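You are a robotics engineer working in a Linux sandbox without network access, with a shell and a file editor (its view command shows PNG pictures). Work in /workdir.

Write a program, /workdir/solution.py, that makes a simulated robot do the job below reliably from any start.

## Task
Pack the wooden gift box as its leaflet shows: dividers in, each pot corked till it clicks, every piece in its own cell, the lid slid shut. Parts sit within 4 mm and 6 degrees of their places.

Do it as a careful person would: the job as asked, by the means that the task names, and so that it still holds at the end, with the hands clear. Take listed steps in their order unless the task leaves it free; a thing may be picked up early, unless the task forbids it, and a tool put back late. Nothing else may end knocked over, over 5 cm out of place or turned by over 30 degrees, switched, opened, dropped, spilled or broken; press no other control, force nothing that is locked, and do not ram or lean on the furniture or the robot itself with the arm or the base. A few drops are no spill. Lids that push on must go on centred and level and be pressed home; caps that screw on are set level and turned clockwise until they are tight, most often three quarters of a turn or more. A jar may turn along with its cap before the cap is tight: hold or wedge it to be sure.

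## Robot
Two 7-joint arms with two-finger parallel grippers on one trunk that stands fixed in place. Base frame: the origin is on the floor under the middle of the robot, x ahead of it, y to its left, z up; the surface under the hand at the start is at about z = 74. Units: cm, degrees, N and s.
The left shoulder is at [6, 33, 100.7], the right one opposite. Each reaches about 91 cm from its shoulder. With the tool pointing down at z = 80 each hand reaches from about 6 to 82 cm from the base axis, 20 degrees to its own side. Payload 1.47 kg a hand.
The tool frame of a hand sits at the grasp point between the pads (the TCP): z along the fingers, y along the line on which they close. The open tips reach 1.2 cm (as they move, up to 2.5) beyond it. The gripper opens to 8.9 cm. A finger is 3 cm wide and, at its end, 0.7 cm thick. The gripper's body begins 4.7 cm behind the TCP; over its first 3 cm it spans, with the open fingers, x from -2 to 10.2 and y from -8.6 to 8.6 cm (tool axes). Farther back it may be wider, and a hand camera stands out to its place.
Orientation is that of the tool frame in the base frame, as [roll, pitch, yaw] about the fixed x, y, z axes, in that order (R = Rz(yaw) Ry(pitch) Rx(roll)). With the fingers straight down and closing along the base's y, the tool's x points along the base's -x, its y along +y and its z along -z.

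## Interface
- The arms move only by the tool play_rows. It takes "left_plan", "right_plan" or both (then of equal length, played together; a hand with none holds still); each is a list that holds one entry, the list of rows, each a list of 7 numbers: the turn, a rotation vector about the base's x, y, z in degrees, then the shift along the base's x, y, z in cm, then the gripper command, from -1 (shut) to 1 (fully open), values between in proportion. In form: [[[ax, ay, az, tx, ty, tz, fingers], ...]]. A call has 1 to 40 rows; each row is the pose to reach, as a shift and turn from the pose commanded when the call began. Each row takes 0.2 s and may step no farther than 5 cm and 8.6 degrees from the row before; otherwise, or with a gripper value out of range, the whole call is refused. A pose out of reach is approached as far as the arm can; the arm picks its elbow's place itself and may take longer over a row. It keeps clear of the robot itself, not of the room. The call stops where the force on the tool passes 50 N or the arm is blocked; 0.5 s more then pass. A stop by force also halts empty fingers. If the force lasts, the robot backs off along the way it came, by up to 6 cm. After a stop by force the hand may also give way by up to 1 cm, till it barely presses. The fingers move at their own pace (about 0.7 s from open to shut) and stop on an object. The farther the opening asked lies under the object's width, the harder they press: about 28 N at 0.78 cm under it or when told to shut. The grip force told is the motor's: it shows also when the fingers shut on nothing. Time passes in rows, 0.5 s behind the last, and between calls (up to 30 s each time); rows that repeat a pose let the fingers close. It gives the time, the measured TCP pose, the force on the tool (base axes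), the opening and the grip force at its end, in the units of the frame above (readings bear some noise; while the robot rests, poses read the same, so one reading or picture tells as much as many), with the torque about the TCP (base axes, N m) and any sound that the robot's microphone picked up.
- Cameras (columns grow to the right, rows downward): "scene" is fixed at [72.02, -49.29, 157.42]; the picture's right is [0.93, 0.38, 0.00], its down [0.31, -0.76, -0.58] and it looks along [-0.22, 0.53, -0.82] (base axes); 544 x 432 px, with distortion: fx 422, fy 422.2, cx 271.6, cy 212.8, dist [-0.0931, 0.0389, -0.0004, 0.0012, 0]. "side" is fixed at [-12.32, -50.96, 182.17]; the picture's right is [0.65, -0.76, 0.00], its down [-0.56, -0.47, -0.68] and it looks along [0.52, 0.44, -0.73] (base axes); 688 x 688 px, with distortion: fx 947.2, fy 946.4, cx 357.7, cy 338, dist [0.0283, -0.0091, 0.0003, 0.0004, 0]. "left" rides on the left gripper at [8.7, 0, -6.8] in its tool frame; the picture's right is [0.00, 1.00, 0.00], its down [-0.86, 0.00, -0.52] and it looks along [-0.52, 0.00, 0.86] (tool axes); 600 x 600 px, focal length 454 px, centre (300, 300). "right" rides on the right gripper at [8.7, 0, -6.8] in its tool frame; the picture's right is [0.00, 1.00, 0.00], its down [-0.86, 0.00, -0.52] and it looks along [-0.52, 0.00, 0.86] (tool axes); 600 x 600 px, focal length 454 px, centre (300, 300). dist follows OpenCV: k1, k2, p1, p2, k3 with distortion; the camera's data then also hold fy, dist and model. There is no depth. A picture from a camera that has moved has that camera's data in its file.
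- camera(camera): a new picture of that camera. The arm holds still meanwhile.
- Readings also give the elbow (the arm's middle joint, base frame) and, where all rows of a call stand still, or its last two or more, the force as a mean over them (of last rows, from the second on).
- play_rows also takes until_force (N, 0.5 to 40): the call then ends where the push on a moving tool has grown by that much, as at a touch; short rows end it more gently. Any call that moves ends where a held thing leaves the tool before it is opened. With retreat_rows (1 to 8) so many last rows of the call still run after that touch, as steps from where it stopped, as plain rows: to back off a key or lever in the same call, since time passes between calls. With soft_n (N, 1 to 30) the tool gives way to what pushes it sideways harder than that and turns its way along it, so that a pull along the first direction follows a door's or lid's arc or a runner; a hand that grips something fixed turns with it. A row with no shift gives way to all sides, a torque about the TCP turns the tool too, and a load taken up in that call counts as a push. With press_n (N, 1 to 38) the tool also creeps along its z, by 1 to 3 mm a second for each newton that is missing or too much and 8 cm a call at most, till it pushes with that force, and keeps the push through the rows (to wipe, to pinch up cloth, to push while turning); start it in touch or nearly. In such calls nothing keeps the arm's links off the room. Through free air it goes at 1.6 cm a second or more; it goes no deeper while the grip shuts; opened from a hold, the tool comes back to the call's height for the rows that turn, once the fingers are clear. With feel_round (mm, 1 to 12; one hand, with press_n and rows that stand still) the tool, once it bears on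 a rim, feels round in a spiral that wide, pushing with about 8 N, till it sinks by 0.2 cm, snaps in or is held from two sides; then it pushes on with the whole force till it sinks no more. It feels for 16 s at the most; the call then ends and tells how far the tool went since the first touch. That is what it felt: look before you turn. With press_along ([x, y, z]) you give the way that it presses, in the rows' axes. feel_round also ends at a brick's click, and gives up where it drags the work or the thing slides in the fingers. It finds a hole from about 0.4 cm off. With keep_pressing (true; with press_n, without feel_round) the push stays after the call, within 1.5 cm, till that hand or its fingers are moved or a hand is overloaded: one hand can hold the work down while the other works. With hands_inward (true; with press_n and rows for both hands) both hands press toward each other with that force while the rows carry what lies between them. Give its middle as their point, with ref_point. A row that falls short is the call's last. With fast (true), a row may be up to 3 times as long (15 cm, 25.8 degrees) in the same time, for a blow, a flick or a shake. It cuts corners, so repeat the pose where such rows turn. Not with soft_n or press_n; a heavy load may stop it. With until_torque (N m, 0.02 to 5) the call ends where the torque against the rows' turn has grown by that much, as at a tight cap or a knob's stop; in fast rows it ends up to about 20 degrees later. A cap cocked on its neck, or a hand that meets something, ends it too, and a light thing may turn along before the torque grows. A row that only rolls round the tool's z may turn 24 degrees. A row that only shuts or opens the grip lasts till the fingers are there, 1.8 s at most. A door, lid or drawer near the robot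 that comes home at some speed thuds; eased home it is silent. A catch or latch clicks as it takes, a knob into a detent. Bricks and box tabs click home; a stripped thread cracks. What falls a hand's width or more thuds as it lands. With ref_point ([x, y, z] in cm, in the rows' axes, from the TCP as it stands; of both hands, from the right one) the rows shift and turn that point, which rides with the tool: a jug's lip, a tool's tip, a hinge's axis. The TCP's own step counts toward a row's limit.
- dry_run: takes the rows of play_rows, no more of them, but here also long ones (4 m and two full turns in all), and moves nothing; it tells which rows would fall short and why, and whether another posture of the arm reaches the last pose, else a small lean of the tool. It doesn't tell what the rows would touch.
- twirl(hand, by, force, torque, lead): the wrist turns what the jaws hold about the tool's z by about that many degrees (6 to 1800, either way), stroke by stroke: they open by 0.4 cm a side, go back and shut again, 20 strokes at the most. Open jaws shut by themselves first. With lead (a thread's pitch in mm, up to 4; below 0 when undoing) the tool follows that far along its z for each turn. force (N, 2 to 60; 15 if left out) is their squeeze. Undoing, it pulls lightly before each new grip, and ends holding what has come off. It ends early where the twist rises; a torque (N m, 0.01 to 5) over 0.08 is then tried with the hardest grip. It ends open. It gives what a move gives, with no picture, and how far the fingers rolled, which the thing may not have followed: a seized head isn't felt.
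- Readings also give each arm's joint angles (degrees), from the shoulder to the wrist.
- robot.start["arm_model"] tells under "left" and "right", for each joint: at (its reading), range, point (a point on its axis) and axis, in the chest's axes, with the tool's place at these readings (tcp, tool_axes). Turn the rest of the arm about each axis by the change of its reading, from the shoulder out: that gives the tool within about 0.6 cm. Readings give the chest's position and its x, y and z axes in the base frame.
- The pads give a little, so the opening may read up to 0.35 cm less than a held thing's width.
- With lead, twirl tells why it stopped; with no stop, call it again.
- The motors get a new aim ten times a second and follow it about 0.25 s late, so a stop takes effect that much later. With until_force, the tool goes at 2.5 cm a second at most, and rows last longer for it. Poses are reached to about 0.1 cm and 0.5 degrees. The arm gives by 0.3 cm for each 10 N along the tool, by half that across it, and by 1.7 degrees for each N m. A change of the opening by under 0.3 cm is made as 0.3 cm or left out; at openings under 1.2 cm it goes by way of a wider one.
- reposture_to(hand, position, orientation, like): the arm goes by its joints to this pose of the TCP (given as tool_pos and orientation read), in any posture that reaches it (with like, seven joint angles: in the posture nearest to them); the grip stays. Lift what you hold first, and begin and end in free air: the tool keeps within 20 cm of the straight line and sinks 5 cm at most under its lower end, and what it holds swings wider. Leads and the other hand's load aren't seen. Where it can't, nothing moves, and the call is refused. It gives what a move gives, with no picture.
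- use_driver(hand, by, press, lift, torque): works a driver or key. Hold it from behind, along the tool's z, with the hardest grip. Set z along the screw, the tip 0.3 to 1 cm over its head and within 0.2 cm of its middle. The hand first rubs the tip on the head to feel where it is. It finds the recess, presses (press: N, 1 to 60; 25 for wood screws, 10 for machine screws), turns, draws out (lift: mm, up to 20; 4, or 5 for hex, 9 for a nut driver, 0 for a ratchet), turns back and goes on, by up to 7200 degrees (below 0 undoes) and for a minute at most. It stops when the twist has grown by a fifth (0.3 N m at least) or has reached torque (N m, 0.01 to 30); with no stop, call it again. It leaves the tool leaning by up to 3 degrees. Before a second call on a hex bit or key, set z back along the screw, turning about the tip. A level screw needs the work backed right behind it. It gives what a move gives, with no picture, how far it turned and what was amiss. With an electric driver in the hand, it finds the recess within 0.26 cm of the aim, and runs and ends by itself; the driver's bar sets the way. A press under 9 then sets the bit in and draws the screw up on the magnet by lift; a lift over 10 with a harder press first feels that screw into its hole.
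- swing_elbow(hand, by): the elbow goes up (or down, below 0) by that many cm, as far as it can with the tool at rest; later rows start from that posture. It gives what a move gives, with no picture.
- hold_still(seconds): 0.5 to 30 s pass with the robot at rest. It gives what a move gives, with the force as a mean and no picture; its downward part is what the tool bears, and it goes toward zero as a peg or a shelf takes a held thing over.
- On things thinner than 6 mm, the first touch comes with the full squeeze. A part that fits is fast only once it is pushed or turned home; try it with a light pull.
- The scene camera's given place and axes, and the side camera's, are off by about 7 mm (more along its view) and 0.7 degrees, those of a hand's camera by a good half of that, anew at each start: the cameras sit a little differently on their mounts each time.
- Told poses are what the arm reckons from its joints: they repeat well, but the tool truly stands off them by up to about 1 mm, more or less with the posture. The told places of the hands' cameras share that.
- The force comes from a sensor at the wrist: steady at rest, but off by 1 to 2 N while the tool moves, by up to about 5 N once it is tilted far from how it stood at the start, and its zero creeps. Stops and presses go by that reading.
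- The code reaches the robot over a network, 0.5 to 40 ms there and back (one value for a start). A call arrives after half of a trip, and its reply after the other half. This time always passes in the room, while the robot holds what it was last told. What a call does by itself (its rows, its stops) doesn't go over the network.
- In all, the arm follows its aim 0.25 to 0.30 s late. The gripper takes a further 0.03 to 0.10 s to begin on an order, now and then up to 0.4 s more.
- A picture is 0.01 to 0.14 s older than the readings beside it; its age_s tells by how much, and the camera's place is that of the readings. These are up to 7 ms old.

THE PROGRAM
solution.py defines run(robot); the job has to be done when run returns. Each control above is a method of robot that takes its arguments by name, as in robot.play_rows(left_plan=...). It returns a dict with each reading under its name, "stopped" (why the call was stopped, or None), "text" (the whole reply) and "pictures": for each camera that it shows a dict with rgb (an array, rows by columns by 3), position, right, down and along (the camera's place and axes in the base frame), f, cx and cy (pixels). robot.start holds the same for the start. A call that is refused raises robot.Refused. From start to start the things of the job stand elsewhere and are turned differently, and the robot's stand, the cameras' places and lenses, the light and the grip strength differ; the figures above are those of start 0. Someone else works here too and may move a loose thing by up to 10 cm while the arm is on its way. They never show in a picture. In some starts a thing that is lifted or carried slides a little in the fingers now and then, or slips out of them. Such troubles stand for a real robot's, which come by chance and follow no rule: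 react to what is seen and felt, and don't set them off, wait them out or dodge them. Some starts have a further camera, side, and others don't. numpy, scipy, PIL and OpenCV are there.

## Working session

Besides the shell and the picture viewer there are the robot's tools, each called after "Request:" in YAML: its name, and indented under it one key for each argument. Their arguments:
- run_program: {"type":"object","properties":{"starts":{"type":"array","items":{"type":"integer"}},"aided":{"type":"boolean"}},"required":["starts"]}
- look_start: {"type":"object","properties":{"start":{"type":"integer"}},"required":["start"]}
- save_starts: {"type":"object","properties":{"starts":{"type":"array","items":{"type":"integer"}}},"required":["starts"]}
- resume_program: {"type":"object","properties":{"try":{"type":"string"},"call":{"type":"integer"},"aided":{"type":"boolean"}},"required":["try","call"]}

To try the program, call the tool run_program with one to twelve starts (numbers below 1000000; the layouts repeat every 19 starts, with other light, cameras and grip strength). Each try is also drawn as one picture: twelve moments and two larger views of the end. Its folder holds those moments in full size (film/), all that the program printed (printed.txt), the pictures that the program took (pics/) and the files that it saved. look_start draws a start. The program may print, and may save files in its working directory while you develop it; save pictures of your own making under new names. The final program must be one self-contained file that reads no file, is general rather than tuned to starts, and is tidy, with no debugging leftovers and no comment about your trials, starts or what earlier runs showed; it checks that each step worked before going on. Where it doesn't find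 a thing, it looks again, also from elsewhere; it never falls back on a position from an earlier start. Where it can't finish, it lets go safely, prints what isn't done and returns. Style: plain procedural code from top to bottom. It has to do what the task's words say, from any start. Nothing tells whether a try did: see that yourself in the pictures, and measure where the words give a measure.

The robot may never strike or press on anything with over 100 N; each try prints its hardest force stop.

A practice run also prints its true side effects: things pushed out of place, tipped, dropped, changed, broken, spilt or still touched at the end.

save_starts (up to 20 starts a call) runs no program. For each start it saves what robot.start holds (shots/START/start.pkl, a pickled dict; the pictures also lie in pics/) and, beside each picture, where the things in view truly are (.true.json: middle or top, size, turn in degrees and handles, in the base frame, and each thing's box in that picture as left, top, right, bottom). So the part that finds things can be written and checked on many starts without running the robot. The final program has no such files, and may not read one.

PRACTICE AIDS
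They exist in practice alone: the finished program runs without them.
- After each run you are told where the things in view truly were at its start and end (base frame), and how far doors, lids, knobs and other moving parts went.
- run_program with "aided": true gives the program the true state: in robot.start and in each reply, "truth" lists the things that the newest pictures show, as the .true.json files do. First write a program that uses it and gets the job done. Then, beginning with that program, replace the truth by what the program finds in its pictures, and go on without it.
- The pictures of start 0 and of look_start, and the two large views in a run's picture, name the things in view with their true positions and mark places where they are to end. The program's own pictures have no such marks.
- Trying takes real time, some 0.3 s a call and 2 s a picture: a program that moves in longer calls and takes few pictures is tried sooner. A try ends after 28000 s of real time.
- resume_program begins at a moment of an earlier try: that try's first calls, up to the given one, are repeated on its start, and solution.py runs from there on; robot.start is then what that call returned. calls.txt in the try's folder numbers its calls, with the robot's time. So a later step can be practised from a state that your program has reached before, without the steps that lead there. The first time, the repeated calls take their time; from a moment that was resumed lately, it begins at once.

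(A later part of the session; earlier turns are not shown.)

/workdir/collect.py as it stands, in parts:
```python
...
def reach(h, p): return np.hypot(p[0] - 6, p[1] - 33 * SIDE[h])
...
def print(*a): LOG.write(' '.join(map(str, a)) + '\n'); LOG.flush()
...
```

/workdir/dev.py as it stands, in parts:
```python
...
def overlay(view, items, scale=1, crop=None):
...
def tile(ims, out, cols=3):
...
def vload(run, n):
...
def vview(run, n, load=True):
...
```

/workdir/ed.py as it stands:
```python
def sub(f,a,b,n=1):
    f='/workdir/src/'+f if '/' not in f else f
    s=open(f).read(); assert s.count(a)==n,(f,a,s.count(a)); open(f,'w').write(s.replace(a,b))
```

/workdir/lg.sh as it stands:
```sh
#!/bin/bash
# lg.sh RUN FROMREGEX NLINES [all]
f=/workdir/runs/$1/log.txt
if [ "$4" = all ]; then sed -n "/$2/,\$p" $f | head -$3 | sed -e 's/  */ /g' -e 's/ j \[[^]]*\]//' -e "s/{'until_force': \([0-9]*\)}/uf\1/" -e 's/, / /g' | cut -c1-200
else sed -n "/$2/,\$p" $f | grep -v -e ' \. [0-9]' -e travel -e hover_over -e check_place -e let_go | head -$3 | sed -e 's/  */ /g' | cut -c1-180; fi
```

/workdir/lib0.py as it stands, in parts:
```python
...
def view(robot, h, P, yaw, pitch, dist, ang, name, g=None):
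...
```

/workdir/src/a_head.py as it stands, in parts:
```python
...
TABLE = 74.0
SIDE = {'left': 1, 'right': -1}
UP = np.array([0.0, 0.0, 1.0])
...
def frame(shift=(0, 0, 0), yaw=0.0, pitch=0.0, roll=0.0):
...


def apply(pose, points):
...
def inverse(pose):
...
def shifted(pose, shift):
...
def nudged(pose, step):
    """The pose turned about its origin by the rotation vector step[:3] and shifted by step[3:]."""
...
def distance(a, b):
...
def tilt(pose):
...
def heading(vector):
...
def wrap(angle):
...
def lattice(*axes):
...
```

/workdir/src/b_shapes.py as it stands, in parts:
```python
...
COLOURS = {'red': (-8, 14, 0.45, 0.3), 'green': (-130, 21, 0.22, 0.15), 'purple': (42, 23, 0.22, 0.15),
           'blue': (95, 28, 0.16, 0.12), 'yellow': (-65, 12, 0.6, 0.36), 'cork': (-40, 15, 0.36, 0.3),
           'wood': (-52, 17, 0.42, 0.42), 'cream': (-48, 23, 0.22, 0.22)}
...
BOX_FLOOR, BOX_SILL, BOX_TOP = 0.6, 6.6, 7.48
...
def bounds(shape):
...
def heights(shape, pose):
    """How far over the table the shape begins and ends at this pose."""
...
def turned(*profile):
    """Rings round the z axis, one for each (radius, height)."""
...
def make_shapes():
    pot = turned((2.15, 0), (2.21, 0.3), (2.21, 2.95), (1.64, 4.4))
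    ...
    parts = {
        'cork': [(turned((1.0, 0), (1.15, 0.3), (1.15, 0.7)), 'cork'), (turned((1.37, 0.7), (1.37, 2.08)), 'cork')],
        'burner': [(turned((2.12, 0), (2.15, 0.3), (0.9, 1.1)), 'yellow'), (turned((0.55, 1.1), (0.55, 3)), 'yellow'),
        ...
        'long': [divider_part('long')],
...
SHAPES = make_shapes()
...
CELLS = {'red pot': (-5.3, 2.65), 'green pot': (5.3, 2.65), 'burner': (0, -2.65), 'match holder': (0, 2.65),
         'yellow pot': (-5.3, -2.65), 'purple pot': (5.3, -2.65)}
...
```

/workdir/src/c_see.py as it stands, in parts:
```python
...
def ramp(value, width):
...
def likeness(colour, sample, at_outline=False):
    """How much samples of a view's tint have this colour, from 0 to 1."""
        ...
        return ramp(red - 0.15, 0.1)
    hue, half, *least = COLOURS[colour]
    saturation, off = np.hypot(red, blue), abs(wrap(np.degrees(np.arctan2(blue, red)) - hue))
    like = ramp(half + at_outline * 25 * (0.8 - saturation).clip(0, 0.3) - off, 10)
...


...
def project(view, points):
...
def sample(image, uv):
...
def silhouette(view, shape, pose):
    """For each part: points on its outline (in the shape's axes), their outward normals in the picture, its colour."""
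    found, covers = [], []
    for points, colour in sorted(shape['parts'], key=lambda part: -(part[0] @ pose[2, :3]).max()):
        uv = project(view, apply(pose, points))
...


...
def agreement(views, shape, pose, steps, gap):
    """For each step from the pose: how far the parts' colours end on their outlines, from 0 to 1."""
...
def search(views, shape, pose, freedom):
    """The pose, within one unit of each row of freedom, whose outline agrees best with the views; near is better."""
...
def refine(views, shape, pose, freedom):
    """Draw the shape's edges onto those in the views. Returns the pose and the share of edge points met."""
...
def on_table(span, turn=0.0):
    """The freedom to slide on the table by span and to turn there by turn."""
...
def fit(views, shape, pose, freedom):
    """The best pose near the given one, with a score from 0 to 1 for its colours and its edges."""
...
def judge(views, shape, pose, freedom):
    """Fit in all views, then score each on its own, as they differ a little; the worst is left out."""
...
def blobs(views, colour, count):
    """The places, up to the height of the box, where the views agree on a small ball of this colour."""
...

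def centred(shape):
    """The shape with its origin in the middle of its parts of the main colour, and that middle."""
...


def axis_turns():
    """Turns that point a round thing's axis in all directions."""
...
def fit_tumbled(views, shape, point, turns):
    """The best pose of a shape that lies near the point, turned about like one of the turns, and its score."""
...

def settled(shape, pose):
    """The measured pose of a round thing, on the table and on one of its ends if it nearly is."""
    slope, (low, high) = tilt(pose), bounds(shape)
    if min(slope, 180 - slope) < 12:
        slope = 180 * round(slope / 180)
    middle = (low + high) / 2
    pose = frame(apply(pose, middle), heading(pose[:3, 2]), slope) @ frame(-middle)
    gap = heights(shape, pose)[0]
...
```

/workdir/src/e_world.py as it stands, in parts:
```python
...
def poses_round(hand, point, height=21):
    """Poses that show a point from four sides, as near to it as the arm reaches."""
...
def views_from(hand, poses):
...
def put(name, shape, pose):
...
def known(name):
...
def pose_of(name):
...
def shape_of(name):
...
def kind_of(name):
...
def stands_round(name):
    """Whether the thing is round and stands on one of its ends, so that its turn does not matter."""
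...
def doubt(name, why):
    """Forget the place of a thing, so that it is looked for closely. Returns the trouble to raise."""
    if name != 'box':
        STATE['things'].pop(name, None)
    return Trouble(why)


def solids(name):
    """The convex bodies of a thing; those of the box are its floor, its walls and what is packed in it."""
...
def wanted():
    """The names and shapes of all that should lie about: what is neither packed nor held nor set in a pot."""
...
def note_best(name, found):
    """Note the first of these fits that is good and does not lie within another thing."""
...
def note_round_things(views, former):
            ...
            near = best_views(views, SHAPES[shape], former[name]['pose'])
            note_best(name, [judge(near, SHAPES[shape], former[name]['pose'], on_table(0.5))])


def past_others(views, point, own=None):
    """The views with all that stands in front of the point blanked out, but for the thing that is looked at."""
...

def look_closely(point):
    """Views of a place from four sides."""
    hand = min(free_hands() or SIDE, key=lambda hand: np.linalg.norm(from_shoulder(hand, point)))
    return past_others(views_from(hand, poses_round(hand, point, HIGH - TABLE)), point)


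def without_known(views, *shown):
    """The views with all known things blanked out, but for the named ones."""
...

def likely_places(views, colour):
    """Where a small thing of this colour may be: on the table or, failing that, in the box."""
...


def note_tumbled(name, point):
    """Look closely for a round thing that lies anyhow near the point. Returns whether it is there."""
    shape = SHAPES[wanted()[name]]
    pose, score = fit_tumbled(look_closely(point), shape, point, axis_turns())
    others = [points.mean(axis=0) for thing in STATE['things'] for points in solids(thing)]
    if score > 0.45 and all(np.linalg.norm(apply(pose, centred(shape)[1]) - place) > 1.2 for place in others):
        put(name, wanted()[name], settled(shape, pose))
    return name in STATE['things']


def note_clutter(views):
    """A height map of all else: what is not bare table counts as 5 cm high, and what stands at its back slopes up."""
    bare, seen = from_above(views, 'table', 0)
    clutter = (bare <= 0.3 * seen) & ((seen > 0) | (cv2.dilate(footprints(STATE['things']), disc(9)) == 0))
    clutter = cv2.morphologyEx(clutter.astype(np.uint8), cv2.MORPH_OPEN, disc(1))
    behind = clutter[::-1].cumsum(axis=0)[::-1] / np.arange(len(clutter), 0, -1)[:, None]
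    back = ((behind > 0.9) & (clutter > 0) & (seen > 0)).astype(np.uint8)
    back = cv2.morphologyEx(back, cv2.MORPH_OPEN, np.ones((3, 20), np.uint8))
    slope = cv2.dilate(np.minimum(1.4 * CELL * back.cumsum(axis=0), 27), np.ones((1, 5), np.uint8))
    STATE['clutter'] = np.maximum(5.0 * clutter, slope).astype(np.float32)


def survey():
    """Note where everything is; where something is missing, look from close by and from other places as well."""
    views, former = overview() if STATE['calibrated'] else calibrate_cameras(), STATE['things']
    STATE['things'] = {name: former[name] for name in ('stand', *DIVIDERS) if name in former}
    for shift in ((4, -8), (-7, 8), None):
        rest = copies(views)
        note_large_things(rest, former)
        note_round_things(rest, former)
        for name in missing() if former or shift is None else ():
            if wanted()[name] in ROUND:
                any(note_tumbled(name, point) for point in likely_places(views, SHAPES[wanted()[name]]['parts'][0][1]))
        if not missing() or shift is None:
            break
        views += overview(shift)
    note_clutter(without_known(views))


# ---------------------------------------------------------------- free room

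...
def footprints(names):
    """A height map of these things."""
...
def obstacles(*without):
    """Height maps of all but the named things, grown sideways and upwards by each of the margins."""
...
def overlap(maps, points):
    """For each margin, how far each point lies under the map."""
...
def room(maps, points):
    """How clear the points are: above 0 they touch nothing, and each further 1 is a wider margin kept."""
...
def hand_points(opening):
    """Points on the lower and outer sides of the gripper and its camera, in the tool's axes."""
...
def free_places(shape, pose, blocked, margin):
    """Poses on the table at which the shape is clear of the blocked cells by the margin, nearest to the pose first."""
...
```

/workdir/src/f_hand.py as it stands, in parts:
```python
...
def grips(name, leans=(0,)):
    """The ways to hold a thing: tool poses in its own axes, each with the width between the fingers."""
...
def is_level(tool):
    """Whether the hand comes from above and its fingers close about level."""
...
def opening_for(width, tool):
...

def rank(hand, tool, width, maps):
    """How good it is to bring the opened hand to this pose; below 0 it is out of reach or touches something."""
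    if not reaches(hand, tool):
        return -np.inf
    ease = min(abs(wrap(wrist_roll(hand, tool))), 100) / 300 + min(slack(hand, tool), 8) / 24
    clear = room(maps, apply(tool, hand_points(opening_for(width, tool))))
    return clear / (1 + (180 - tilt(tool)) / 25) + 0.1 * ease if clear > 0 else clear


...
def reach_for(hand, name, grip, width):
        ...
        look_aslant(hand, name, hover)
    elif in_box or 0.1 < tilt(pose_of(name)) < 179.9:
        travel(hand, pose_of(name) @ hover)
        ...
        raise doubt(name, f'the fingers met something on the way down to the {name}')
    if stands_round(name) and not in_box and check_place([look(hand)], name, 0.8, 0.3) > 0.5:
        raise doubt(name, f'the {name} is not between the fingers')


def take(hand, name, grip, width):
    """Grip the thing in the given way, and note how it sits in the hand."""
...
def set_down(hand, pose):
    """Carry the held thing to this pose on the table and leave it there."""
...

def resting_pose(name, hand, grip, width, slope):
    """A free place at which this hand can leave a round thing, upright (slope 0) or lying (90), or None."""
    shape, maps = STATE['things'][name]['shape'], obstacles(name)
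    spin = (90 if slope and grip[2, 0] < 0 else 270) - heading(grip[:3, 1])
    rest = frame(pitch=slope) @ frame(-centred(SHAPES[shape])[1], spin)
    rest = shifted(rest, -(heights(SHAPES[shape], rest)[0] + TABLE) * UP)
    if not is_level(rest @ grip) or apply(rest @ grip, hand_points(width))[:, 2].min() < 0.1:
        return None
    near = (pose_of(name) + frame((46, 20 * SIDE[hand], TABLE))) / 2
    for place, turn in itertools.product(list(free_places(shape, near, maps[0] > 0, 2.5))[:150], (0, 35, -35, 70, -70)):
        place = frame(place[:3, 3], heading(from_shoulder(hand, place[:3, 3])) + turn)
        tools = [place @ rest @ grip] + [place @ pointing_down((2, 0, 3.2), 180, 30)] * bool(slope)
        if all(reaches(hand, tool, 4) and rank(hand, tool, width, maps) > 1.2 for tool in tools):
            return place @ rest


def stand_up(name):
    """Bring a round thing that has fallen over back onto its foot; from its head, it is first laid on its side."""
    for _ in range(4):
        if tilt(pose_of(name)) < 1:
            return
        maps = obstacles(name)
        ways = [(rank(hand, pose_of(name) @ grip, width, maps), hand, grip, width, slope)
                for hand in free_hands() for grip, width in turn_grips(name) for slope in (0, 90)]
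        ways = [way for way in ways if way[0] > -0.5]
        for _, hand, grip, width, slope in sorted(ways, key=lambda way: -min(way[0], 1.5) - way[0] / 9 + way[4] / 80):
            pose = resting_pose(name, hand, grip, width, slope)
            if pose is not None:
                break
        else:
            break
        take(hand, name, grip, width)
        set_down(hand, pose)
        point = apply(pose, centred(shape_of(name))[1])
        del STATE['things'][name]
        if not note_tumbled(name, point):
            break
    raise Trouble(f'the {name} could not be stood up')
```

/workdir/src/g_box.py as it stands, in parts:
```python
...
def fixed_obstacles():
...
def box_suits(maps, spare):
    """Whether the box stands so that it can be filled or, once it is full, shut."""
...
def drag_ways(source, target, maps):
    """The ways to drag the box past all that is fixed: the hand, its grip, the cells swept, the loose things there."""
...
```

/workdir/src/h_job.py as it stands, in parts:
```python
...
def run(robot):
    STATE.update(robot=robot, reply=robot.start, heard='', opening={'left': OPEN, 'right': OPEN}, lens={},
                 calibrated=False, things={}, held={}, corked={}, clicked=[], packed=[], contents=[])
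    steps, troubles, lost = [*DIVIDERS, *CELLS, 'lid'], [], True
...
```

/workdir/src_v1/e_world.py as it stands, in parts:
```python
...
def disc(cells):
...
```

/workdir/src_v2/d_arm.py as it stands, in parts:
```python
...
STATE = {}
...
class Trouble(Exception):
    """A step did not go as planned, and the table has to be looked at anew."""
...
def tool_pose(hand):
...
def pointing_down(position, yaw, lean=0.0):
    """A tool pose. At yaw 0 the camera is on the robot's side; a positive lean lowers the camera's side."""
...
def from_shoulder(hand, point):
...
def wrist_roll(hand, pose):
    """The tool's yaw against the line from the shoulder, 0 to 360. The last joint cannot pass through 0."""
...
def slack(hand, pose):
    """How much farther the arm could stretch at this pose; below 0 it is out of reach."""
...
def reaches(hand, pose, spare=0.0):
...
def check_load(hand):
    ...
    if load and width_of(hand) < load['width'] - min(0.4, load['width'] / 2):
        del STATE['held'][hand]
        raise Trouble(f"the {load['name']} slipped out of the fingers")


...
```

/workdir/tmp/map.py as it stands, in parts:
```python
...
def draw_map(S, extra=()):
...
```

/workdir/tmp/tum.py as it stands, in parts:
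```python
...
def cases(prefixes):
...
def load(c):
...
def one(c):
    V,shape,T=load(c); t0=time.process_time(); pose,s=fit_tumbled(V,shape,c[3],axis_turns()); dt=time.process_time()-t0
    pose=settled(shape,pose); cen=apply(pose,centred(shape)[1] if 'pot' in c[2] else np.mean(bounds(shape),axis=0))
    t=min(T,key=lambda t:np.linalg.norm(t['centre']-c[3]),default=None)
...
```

View /workdir/tmp/o.png

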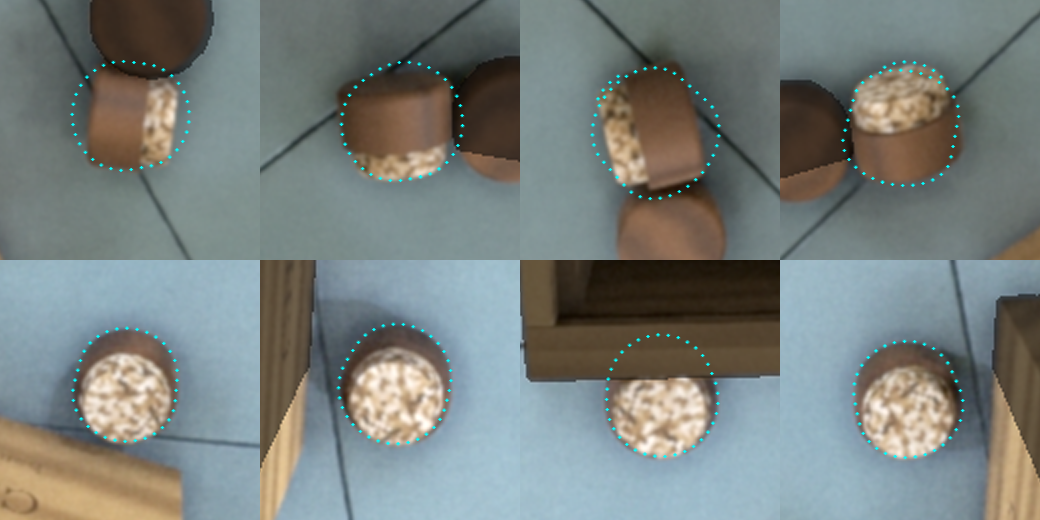

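View /workdir/tmp/o2.png

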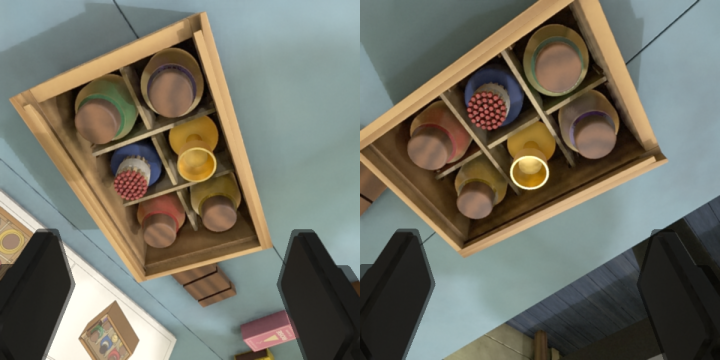

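```bash
cd /workdir && cat > tmp/plug.py <<'E'
__name__='x'
exec(open('/workdir/tmp/tum.py').read())
for c in cases(['012']):
    if 'cork' not in c[2] or c[4]<0.6: continue
    V,shape,T=load(c); t=min(T,key=lambda t:np.linalg.norm(t['centre']-c[3]))
    if t['tilt']<80: continue
    pose,s=fit_tumbled(V,shape,c[3],axis_turns())
    if abs(tilt(pose)-t['tilt'])>10: pose=frame((*t['centre'][:2],76.08),0,180)
    out=[]
    for nm,pts in (('plug',np.vstack([turned((1.13,.35)),turned((.6,0))])),('head',np.vstack([turned((1.37,1.4)),turned((.7,2.08))]))):
        n=np.vstack([turned((1,0)),np.tile([0,0,-1 if nm=='plug' else 1],(48,1))])@pose[:3,:3].T; P=apply(pose,pts); S=[]
        for v in V:
            e=v['camera'][:3,3]-P; vis=(e*n).sum(1)/np.linalg.norm(e,axis=1)>0.35; s_=sample(v['tint'],project(v,P)); S.append(s_[vis&(s_[:,3]>.99)])
        S=np.vstack(S); q=lambda a:np.percentile(a,[10,50,90])
        if len(S): out.append(f"{nm} hue {q(np.degrees(np.arctan2(S[:,1],S[:,0]))).round()} sat {q(np.hypot(S[:,0],S[:,1]))} light {q(S[:,2])}")
    print(c[0][-2:],t['tilt'],' | '.join(out))
c=[c for c in cases(['012_start13']) if c[1][0]==150][0]
V=[vview('012_start13',n) for n in range(146,150)]; B=pose_of('box')
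for cell in CELLS.values():
    p=B@frame((*cell,BOX_FLOOR)); W=past_others(V,p[:3,3]+3*UP); sh=SHAPES['purple corked']; pose,s=fit(W,sh,p,on_table(.4)); print(cell,round(s,2),refine(W,sh,pose,on_table(.4))[1],(inverse(p)@pose)[:2,3])
E
python3 tmp/plug.py
```

```text
15 180 plug hue [-49. -45. -42.] sat [0.46 0.56 0.69] light [-0.62 -0.29  0.01]
15 180 plug hue [-46. -42. -39.] sat [0.44 0.52 0.65] light [-0.58 -0.17  0.08] | head hue [-31. -31. -30.] sat [0.61 0.62 0.62] light [-1.41 -1.35 -1.3 ]
15 94 plug hue [-42. -38. -35.] sat [0.38 0.45 0.54] light [-0.22  0.13  0.32] | head hue [-38. -34. -28.] sat [0.56 0.67 0.75] light [-1.05 -0.57 -0.39]
15 88 plug hue [-47. -44. -41.] sat [0.49 0.57 0.65] light [-0.55 -0.31 -0.06] | head hue [-39. -35. -30.] sat [0.56 0.65 0.72] light [-1.01 -0.76 -0.6 ]
16 180 plug hue [-40. -36. -32.] sat [0.39 0.46 0.57] light [-0.14  0.14  0.32] | head hue [-28. -26. -22.] sat [0.54 0.58 0.61] light [-0.95 -0.85 -0.78]
16 180 plug hue [-44. -41. -37.] sat [0.42 0.5  0.62] light [-0.36 -0.06  0.16] | head hue [-29. -28. -26.] sat [0.51 0.54 0.55] light [-1.26 -1.22 -1.2 ]
16 94 plug hue [-42. -39. -34.] sat [0.41 0.46 0.59] light [-0.34  0.08  0.28] | head hue [-37. -32. -24.] sat [0.53 0.63 0.76] light [-1.09 -0.61 -0.51]
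16 94 plug hue [-42. -37. -34.] sat [0.4  0.44 0.57] light [-0.31  0.06  0.3 ] | head hue [-36. -32. -25.] sat [0.53 0.62 0.76] light [-1.13 -0.67 -0.53]
(-5.3, 2.65) 0.24 0.4782608695652174 [ 0.08 -0.07]
(5.3, 2.65) 0.37 0.5798319327731093 [-0.07 -0.11]
(0, -2.65) 0.08 0.13966480446927373 [-0.34 -0.43]
(0, 2.65) 0.09 0.3333333333333333 [ 0.48 -0.16]
(-5.3, -2.65) 0.27 0.48484848484848486 [0.04 0.05]
(5.3, -2.65) 0.43 0.572463768115942 [-0.12 -0.04]
```

```bash
cd /workdir && python3 - <<'E'
exec(open('ed.py').read())
sub('b_shapes.py', "(1.15, 0.7)), 'cork'), (turned((1.37, 0.7), (1.37, 2.08)), 'cork')],", "(1.15, 0.7)), 'plug')],")
sub('b_shapes.py', "'cork': [(turned((1.0, 0)", "'cork': [(turned((1.37, 0.7), (1.37, 2.08)), 'cork'), (turned((1.0, 0)")
sub('c_see.py', '''    hue, half, *least = COLOURS[colour]
''', '''    if colour == 'plug':
        return likeness('cork', sample, at_outline) * ramp(light + 0.55, 0.7)
    hue, half, *least = COLOURS[colour]
''')
sub('c_see.py', '''    found, covers = [], []
    for points, colour in sorted(shape['parts'], key=lambda part: -(part[0] @ pose[2, :3]).max()):''', '''    found, covers, side = [], [], (view['camera'] - pose)[:3, 3] @ pose[:3, 2]
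    for points, colour in sorted(shape['parts'], key=lambda part: -side * part[0][:, 2].max()):''')
f='/workdir/src/c_see.py'; s=open(f).read()
a=s.index('def centred('); b=s.index('def settled(')
s=s[:a]+'''def middle_of(shape):
    """The middle of the shape's parts of the main colour."""
    return np.mean(bounds({'parts': [part for part in shape['parts'] if part[1] == shape['parts'][0][1]]}), axis=0)


def axis_turns():
    """Turns that point a round thing's axis in all directions, the level ones more finely."""
    return [frame(yaw=yaw, pitch=pitch) for pitch, count in ((0, 1), (30, 8), (60, 12), (94, 18), (120, 12), (150, 8), (180, 1))
            for yaw in np.linspace(0, 360, count, endpoint=False)]


def fit_tumbled(views, shape, point, turns):
    """The best pose of a shape that lies near the point, turned about like one of the turns, and its score."""
    middle = middle_of(shape)
    shape = {'parts': [(points - middle, colour) for points, colour in shape['parts']], 'edges': []}
    across, free, resting = np.linspace(-1.6, 1.6, 7), [], []
    for turn in turns:
        pose = shifted(turn, point)
        steps = lattice([0], [0], [0], across, across, [-heights(shape, pose)[0], -1, 0, 1, 2])
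        score = agreement(views, shape, pose, steps, 0.4) - (steps[:, 5] < steps[0, 5])
        free.append((score.max(), nudged(pose, steps[score.argmax()])))
        resting.append((score[::5].max() + (abs(turn[2, 2]) > 0.99), nudged(pose, steps[5 * score[::5].argmax()])))
    found = []
    for _, pose in [start for rough in (free, resting) for start in sorted(rough, key=lambda entry: -entry[0])[:7]]:
        for span in (0.8, 0.4):
            pose = search(views, shape, pose, np.eye(6)[3:] * 0.6 * span)
            pose = search(views, shape, pose, np.c_[pose[:3, :2].T, np.zeros((2, 3))] * 18 * span)
        pose, met = refine(views, shape, pose, np.diag([5, 5, 5, 0.5, 0.5, 0.5]))
        score = (agreement(views, shape, pose, np.zeros((1, 6)), 0.15)[0] + met) / 2
        found.append((pose @ frame(-middle), score + min(0, heights(shape, pose)[0] + 0.2) / 2))
    return max(found, key=lambda entry: entry[1])


'''+s[b:]
s=s.replace('''    slope, (low, high) = tilt(pose), bounds(shape)
''','''    slope, middle = tilt(pose), middle_of(shape)
''').replace('''    middle = (low + high) / 2
''','')
open(f,'w').write(s)
sub('e_world.py', "centred(shape)[1]", "middle_of(shape)")
sub('f_hand.py', "centred(SHAPES[shape])[1]", "middle_of(SHAPES[shape])")
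sub('f_hand.py', "centred(shape_of(name))[1]", "middle_of(shape_of(name))")
sub('/workdir/tmp/tum.py', "centred(shape)[1]", "middle_of(shape)")
E
time python3 tmp/tum.py 012
```

```text
false [np.float64(0.21), np.float64(0.22), np.float64(0.23), np.float64(0.25), np.float64(0.27), np.float64(0.27), np.float64(0.37), np.float64(0.39)]
true 41 [0.51 0.66 0.8 ] err [0.08 0.16 0.45] cpu 2.430131011888889
012_start15 77 cork 3 [51.2 -3.6 76. ] 0.51 0.12 (20, 94)
012_start15 89 cork 3 [51.2 -3.6 76. ] 0.53 0.41 (0, 94)
012_start15 112 cork 3 [40.8 16.4 79.6] 0.62 0.45 (0, 88)
012_start16 194 cork 4 [ 49.6  -19.2   75.37] 0.57 0.44 (0, 94)
real	1m12.798s
user	2m16.560s
sys	0m0.752s
```

```bash
cd /workdir && cat > tmp/dbg.py <<'E'
__name__='x'
exec(open('/workdir/tmp/tum.py').read())
ims=[]
for run,n in (('012_start15',77),('012_start16',194)):
    c=[c for c in cases([run]) if c[1][0]==n][0]; V,shape,T=load(c); t=min(T,key=lambda t:np.linalg.norm(t['centre']-c[3])); R=[]
    for yaw in range(0,360,10):
        p=frame(t['centre'],yaw,94)@frame((0,0,-1.04)); p,met=refine(V,shape,p,np.diag([5,5,5,.5,.5,.5])); R.append((agreement(V,shape,p,np.zeros((1,6)),.15)[0],met,yaw,p))
    R.sort(key=lambda r:-r[0]-r[1]); print([(round(r[0],2),round(r[1],2),r[2],round(tilt(r[3]))) for r in R[:4]], t['centre'])
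    pose=R[0][3]
    for v in V:
        u=project(v,c[3]).astype(int); im=np.pad(overlay(v,[(shape,pose)],2),((400,400),(400,400),(0,0))); r=130
        ims.append(im[2*u[1]+400-r:2*u[1]+400+r,2*u[0]+400-r:2*u[0]+400+r])
tile(ims,'/workdir/tmp/o.png',4)
E
python3 tmp/dbg.py
```

```text
[(np.float64(0.77), np.float64(0.71), 320, 94), (np.float64(0.74), np.float64(0.73), 340, 93), (np.float64(0.74), np.float64(0.71), 330, 93), (np.float64(0.73), np.float64(0.62), 310, 93)] [51.1, -3.7, 75.4]
[(np.float64(0.84), np.float64(0.87), 310, 94), (np.float64(0.84), np.float64(0.86), 320, 94), (np.float64(0.82), np.float64(0.79), 300, 94), (np.float64(0.78), np.float64(0.58), 290, 92)] [49.6, -19.2, 75.4]
```

View /workdir/tmp/o.png

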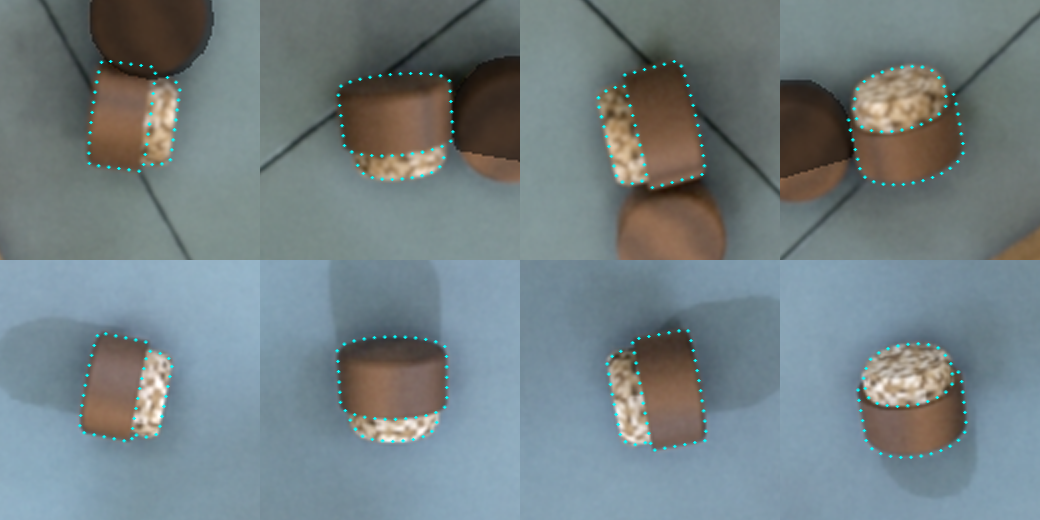

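```bash
cd /workdir && python3 - <<'E'
f='/workdir/src/c_see.py'; s=open(f).read()
a=s.index("    across, free, resting ="); b=s.index('def settled(')
s=s[:a]+'''    across, found = np.linspace(-1.6, 1.6, 7), []

    def polished(pose):
        pose, met = refine(views, shape, pose, np.diag([5, 5, 5, 0.5, 0.5, 0.5]))
        score = (agreement(views, shape, pose, np.zeros((1, 6)), 0.15)[0] + met) / 2
        return pose, score + min(0, heights(shape, pose)[0] + 0.2) / 2
    for pose in (shifted(turn, point) for turn in turns):
        steps = lattice([0], [0], [0], across, across, [-heights(shape, pose)[0], -1, 0, 1, 2])
        steps = steps[steps[:, 5] >= steps[0, 5]]
        pose = nudged(pose, steps[agreement(views, shape, pose, steps, 0.4).argmax()])
        found.append(polished(search(views, shape, pose, np.eye(6)[3:] * 0.5)))
    for pose, _ in sorted(found, key=lambda entry: -entry[1])[:6]:
        turning = np.c_[pose[:3, :2].T, np.zeros((2, 3))] * 12
        found += [polished(pose), polished(search(views, shape, pose, turning))]
    pose, score = max(found, key=lambda entry: entry[1])
    return pose @ frame(-middle), score


'''+s[b:]
open(f,'w').write(s)
E
time python3 tmp/tum.py 012
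```

```text
false [np.float64(0.26), np.float64(0.27), np.float64(0.29), np.float64(0.29), np.float64(0.32), np.float64(0.32), np.float64(0.41), np.float64(0.42)]
true 41 [0.66 0.74 0.82] err [0.08 0.15 0.19] cpu 5.370526411796296
real	2m35.248s
user	4m55.414s
sys	0m0.619s
```

```bash
cd /workdir && python3 - <<'E'
exec(open('ed.py').read())
f='/workdir/src/e_world.py'; s=open(f).read()
a=s.index('def likely_places('); b=s.index('def note_clutter(')
s=s[:a]+'''def note_tumbled(name, point):
    """Look closely for a round thing that lies anyhow near the point. Returns whether it is there."""
    shape = SHAPES[wanted()[name]]
    pose, score = fit_tumbled(look_closely(point), shape, point, axis_turns())
    others = [points.mean(axis=0) for thing in STATE['things'] for points in solids(thing)]
    if score > 0.48 and all(np.linalg.norm(apply(pose, middle_of(shape)) - place) > 1.2 for place in others):
        put(name, wanted()[name], settled(shape, pose))
    return name in STATE['things']


def note_in_box(name):
    """Look for a round thing in the box. A glossy pot mirrors the wood there, so in a cell its edges have to do."""
    shape, box = SHAPES[wanted()[name]], pose_of('box')
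    views = views_from(nearest_hand(box[:3, 3]), poses_round(nearest_hand(box[:3, 3]), box[:3, 3]))
    cells = [box @ frame((*CELLS[piece], BOX_FLOOR)) for piece in CELLS if piece not in STATE['packed']]
    fits = [fit(past_others(views, cell[:3, 3] + 3 * UP), shape, cell, on_table(0.4)) for cell in cells]
    pose, score = max(fits, key=lambda found: found[1], default=(None, 0))
    points = blobs(without_known(views, 'box'), shape['parts'][0][1], 12)
    points = [point for point in points if distance(frame(point), box) < 13 and not any(
        np.linalg.norm(apply(box, (*CELLS[piece], 0))[:2] - point[:2]) < 1.5 and point[2] < TABLE + 6
        for piece in CELLS if piece in STATE['packed'])]
    if any(note_tumbled(name, point) for point in points[:2]):
        return True
    if score > 0.27:
        put(name, wanted()[name], pose)
    return name in STATE['things']


def seek_round(views, name):
    """Try the places where the colour of a round thing shows, and the box; first those near where it was lost."""
    colour, lost_at = SHAPES[wanted()[name]]['parts'][0][1], STATE['lost at'].get(name)
    open_pots = [thing for thing in STATE['things'] if colour == 'cork' and kind_of(thing) == 'pot']
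    places = [(point, False) for point in blobs(without_known(views, *open_pots), colour, 4)]
    places += [(pose_of('box')[:3, 3], True)] if 'box' in STATE['things'] else []
    if lost_at is not None:
        places.sort(key=lambda place: np.linalg.norm((place[0] - lost_at)[:2]))
    for point, boxed in places:
        if note_in_box(name) if boxed else note_tumbled(name, point):
            return


'''+s[b:]
s=s.replace('''                any(note_tumbled(name, point) for point in likely_places(views, SHAPES[wanted()[name]]['parts'][0][1]))
''','''                seek_round(views, name)
''')
s=s.replace('''def look_closely(point):
    """Views of a place from four sides."""
    hand = min(free_hands() or SIDE, key=lambda hand: np.linalg.norm(from_shoulder(hand, point)))
''','''def nearest_hand(point):
    return min(free_hands() or SIDE, key=lambda hand: np.linalg.norm(from_shoulder(hand, point)))


def look_closely(point):
    """Views of a place from four sides."""
    hand = nearest_hand(point)
''')
s=s.replace('''    if name != 'box':
        STATE['things'].pop(name, None)
''','''    if name != 'box':
        STATE['lost at'][name] = STATE['things'].pop(name)['pose'][:3, 3]
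''')
s=s.replace('''            note_best(name, [judge(near, SHAPES[shape], former[name]['pose'], on_table(0.5))])
''','''            note_best(name, [judge(near, SHAPES[shape], former[name]['pose'], on_table(0.5))])
            STATE['lost at'][name] = former[name]['pose'][:3, 3]
''')
open(f,'w').write(s)
sub('d_arm.py', '''        del STATE['held'][hand]
''', '''        del STATE['held'][hand]
        STATE['lost at'][load['name']] = tool_pose(hand)[:3, 3]
''')
sub('h_job.py', "packed=[], contents=[])", "packed=[], contents=[], **{'lost at': {}})")
for f in ('d_arm.py','e_world.py'):
    s=open('src/'+f).read(); open('src/'+f,'w').write(s.replace("STATE['lost at']","STATE['last']"))
sub('h_job.py', "**{'lost at': {}})", "last={})")
sub('f_hand.py', '''def rank(hand, tool, width, maps):
    """How good it is to bring the opened hand to this pose; below 0 it is out of reach or touches something."""
    if not reaches(hand, tool):
        return -np.inf
    ease = min(abs(wrap(wrist_roll(hand, tool))), 100) / 300 + min(slack(hand, tool), 8) / 24
    clear = room(maps, apply(tool, hand_points(opening_for(width, tool))))
''', '''def clearance(hand, tool, width, maps):
    """The room that the opened hand has at this pose; below 0 it touches something or is out of reach."""
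    return room(maps, apply(tool, hand_points(opening_for(width, tool)))) if reaches(hand, tool) else -np.inf


def rank(hand, tool, width, maps):
    """How good it is to bring the opened hand to this pose: its room, less for a lean or a strained arm."""
    clear = clearance(hand, tool, width, maps)
    ease = min(abs(wrap(wrist_roll(hand, tool))), 100) / 300 + min(slack(hand, tool), 8) / 24
''')
f='/workdir/src/f_hand.py'; s=open(f).read()
a=s.index('def resting_pose(')
s=s[:a]+'''def resting_pose(name, hand, grip, width, slope):
    """A free place at which this hand can leave a round thing on its foot (slope 0), side (90) or head, or None."""
    shape = known(name)['shape']
    spin = (90 if slope == 90 and grip[2, 0] < 0 else 270) - heading(grip[:3, 1])
    rest = frame(pitch=slope) @ frame(-middle_of(SHAPES[shape]), spin + 180 * (slope == 180))
    rest = shifted(rest, -(heights(SHAPES[shape], rest)[0] + TABLE) * UP)
    if not is_level(rest @ grip) or apply(rest @ grip, hand_points(width))[:, 2].min() < 0.1:
        return None
    maps, near = obstacles(name), (pose_of(name) + frame((46, 20 * SIDE[hand], TABLE))) / 2
    next_grip = [pointing_down((reach, 0, 2.8), 180, 30) for reach in (0.5, 3.5) if slope]
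    for place, turn in itertools.product(list(free_places(shape, near, maps[0] > 0, 2.5))[:200], (0, 35, -35, 70, -70)):
        place = frame(place[:3, 3], heading(from_shoulder(hand, place[:3, 3])) + turn)
        tools = [place @ tool for tool in (rest @ grip, *next_grip)]
        if all(reaches(hand, tool, 4) and clearance(hand, tool, width, maps) > 3 for tool in tools):
            return place @ rest


def stand_up(name):
    """Bring a round thing that has fallen over back onto its foot, in stages where the hand cannot lean enough."""
    for _ in range(5):
        if tilt(pose_of(name)) < 1:
            return
        maps = obstacles(name)
        ways = [(clearance(hand, pose_of(name) @ grip, width, maps), hand, grip, width, slope)
                for hand in free_hands() for grip, width in turn_grips(name) for slope in (0, 90, 180)]
        ways = sorted((way for way in ways if way[0] > -0.5), key=lambda way: way[4] / 60 - min(way[0], 3) - way[0] / 9)
        way = next((way for way in ways if resting_pose(name, *way[1:]) is not None), None)
        if not way:
            break
        pose = resting_pose(name, *way[1:])
        take(way[1], name, *way[2:4])
        set_down(way[1], pose)
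        point = apply(pose, middle_of(shape_of(name)))
        trouble = doubt(name, f'the {name} is not where it was put')
        if not note_tumbled(name, point):
            raise trouble
    raise Trouble(f'the {name} could not be stood up')
'''
s=s.replace("    elif in_box or 0.1 < tilt(pose_of(name)) < 179.9:","    elif in_box or tilt(pose_of(name)) > 0.1:")
s=s.replace("    if stands_round(name) and not in_box and check_place","    if stands_round(name) and tilt(pose_of(name)) < 0.1 and not in_box and check_place")
open(f,'w').write(s)
E
cat tmp/t3.py | head -30; ls runs/012_start13/s*.pkl | head -2
```

```text
exec(open('/workdir/dev.py').read())
exec(open('/workdir/tmp/map.py').read().split("if __name__")[0].split('\n',1)[1])
ims=[]
for s in map(int,sys.argv[1:]):
    run=f'010_start{s}'; S=pickle.load(open(sorted(glob.glob(f'runs/{run}/s*.pkl'))[0],'rb')); V=[]
    for n in range(1,17):
        d=vload(run,n); STATE['lens']=S['lens']; V.append(view_of(d['hand'],d['shot']))
    STATE.update(things={},held={},corked={},packed=[],clicked=[])
    t=time.time(); miss=note_things(V); note_clutter(V); o=[s,miss,round(time.time()-t,1)]; extra=[]
    S=dict(STATE,things={k:dict(v) for k,v in STATE['things'].items()})
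    for stage in (0,1):
        if stage:
            STATE['packed']=[*DIVIDERS,*CELLS]; STATE['things']={k:v for k,v in STATE['things'].items() if k in('box','lid','stand')}
        maps=fixed_obstacles(); t=time.time()
        if box_suits(maps,0): o.append('ok'); continue
        try:
            target,hand,grip,swept,names=plan_drag(maps); o.append((hand,step_between(pose_of('box'),target)[2:5].round().tolist(),names,round(time.time()-t,1))); put('box','box',target); extra.append(target)
        except Trouble as e: o.append(str(e))
    print(*o); ims.append(cv2.resize(draw_map(S,extra),None,fx=.6,fy=.6,interpolation=cv2.INTER_AREA))
tile(ims,'tmp/a.png',3)
runs/012_start13/s016.pkl
runs/012_start13/s024.pkl
```

```bash
cd /workdir && sed -i 's/spin + 180 \* (slope == 180))/spin)/' src/f_hand.py && cat > tmp/t5.py <<'E'
exec(open('/workdir/dev.py').read())
exec(open('/workdir/tmp/map.py').read().split("if __name__")[0].split('\n',1)[1])
import collections
S=pickle.load(open('runs/012_start13/s016.pkl','rb')); STATE.update(S); maps=fixed_obstacles(); source=pose_of('box'); C=collections.Counter(); ok=[]
outline = lattice(np.linspace(-9.7, 9.7, 9), np.linspace(-7, 7, 7), [0.5])
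for x,y,turn in lattice(np.arange(50,73,2),np.arange(-20,11,2),np.arange(-36,37,12)):
    target=frame((x,y,TABLE),heading(source[:3,0])+turn); put('box','box',target)
    a=overlap(maps[:1],apply(target,outline)).max()<0; b=a and box_suits(maps,1.5); put('box','box',source)
    C[a,bool(b)]+=1
    if b: ok.append(target)
print(C)
for hand,(grip,w) in itertools.product(SIDE,grips('box')): print(hand,grip[:2,3],round(slack(hand,source@grip),1),rank(hand,source@grip,w,maps))
print(sum(any(True for _ in drag_ways(source,t,maps)) for t in ok[:40]))
Image.fromarray(draw_map(S,ok[:1])).save('tmp/o.png')
E
python3 tmp/t5.py
```

```text
Counter({(np.False_, False): 690, (np.True_, False): 654})
left [-0.   5.6] -7.1 -inf
left [0.  5.6] -7.1 -inf
left [-0.  -5.6] 3.3 5.036532381703378
left [ 0.  -5.6] 3.3 5.04724915358391
right [-0.   5.6] -1.4 -inf
right [0.  5.6] -1.4 -inf
right [-0.  -5.6] 7.5 5.064706824462014
right [ 0.  -5.6] 7.5 5.0482295996949205
0
```

View /workdir/tmp/o.png

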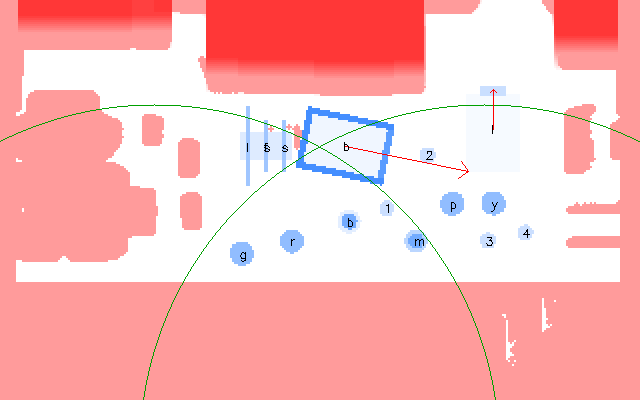

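```bash
cd /workdir && python3 - <<'E'
exec(open('ed.py').read())
sub('e_world.py', '''    clutter = (bare <= 0.3 * seen) & ((seen > 0) | (cv2.dilate(footprints(STATE['things']), disc(9)) == 0))
    clutter = cv2.morphologyEx(clutter.astype(np.uint8), cv2.MORPH_OPEN, disc(1))
''', '''    apart = cv2.dilate(footprints(STATE['things']), disc(9)) == 0
    clutter = (bare <= 0.3 * seen) & ((seen > 0) | apart)
    clutter = cv2.morphologyEx(clutter.astype(np.uint8), cv2.MORPH_OPEN, disc(1))
    clutter = ndimage.binary_propagation((clutter > 0) & apart, mask=clutter > 0).astype(np.uint8)
''')
sub('e_world.py', '''    """A height map of all else: what is not bare table counts as 5 cm high, and what stands at its back slopes up."""''', '''    """A height map of all else: what is not bare table counts as 5 cm high, and what stands at its back slopes up.

    Patches that lie wholly beside known things are their shadows.
    """''')
E
grep -n 'pic ' runs/012_start18/log.txt | tail -26 | head -9 | tr -s ' ' | tr '\n' ';'; ./lg.sh 012_start18 'take left long' 12 all | tail -7; python3 tmp/show.py 012_start18:21: 012_start18:22: 012_start18:25: 012_start18:26:
```

```text
113: 103.0 pic 20 left;118: 108.9 pic 21 left;138: 126.1 pic 22 left;141: 128.9 pic 23 left;144: 131.5 pic 24 left;147: 133.9 pic 25 left;151: 143.3 pic 26 right;154: 146.1 pic 27 right;157: 148.7 pic 28 right; 103.0 pic 20 left
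 103.0 travel left [61.47 34.24 87.00 y-135.1 t0.0]
 104.0 . 72 play l 2 [61.43 34.18 91.03 y-225.1 t0.3] w 1.56 F [0.0 0.0 0.5] M [0.0 0.01 -0.01] 
 106.5 . 73 repo l [61.45 34.21 90.95 y-135.2 t0.2] w 1.56 F [0.7 0.0 0.6] M [0.0 0.1 0.0] 
 108.9 . 74 play l 9 uf12 [61.46 34.26 87.06 y-135.3 t0.2] w 1.56 F [0.2 -0.1 0.1] M [0.03 0.03 0.0] 
 108.9 pic 21 left
 108.9 fit ['long'] ([61.47 34.25 74.40 y-0.1 t0.0] 0.79) moved [0.02 0.01 0.01 0. ] err [-0.03 0.15 0. ] -0.1
```

View /workdir/tmp/o.png

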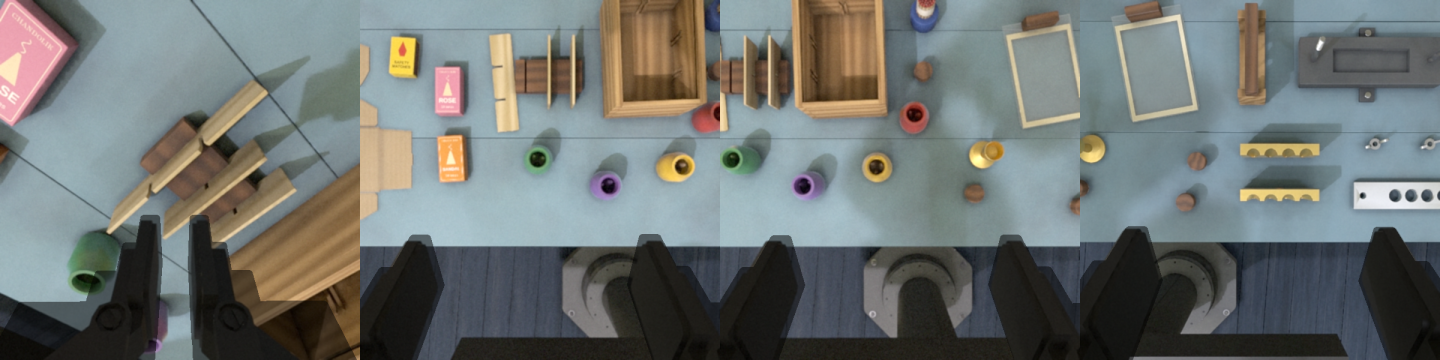

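```bash
cd /workdir && cat > tmp/dbg.py <<'E'
exec(open('/workdir/dev.py').read())
def st(nm,V,P):
    S=np.vstack([sample(v['tint'],project(v,P)) for v in V]); S=S[S[:,3]>.99]; q=lambda a:np.percentile(a,[5,50,95])
    print(nm,f"hue {q(np.degrees(np.arctan2(S[:,1],S[:,0]))).round()} sat {q(np.hypot(S[:,0],S[:,1]))} light {q(S[:,2])}")
V=[vview('012_start18',n) for n in (22,23,24,25)]; B=pose_of('box'); R=pose_of('stand'); L=np.linspace
st('flat',V[:2],apply(frame((60.8,37.6,74.3),5),lattice(L(-7,7,20),L(-1.2,1.2,5),[0])))
st('rim',V,apply(B,lattice(L(-7,7,20),[-5.6,5.6],[7.48])))
st('floor',V[2:],apply(B,lattice(L(-3,3,10),L(-1,1,5),[.6])))
st('rack',V[:2],apply(R,lattice(L(-2,2,10),[2,2.6],[1.3])))
for run in ('011_start1','011_start3','011_start5','011_start8','012_start14','012_start16'):
    for n in range(17,30):
        d=vload(run,n)
        if 'long divider' in STATE['things'] and abs(d['shot'][2]-1.58)<.1:
            v=vview(run,n); P=pose_of('long divider'); s=np.sign(apply(inverse(P),v['camera'][:3,3])[1])
            st(run+' face',[v],apply(P,lattice(L(-6,6,20),[.15*s],L(1.6,3,4)))); break
E
python3 tmp/dbg.py
```

```text
flat hue [-53. -50. -47.] sat [0.48 0.53 0.6 ] light [0.06 0.29 0.42]
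rim hue [-52. -48. -46.] sat [0.71 0.74 0.88] light [-0.57 -0.04  0.1 ]
floor hue [-49. -44. -41.] sat [0.7  0.76 0.88] light [-0.94 -0.35 -0.12]
rack hue [-36. -33. -29.] sat [0.56 0.64 0.71] light [-0.75 -0.63 -0.52]
011_start1 face hue [-50. -47. -45.] sat [0.49 0.54 0.63] light [-0.92 -0.65 -0.43]
011_start3 face hue [-48. -45. -42.] sat [0.48 0.52 0.6 ] light [-0.77 -0.47 -0.29]
011_start5 face hue [-50. -47. -45.] sat [0.49 0.53 0.61] light [-0.64 -0.23 -0.05]
011_start8 face hue [-48. -46. -43.] sat [0.47 0.52 0.58] light [-0.67 -0.38 -0.21]
012_start14 face hue [-50. -47. -45.] sat [0.49 0.55 0.63] light [-1.1  -0.75 -0.54]
012_start16 face hue [-49. -45. -42.] sat [0.48 0.52 0.6 ] light [-0.72 -0.46 -0.27]
```

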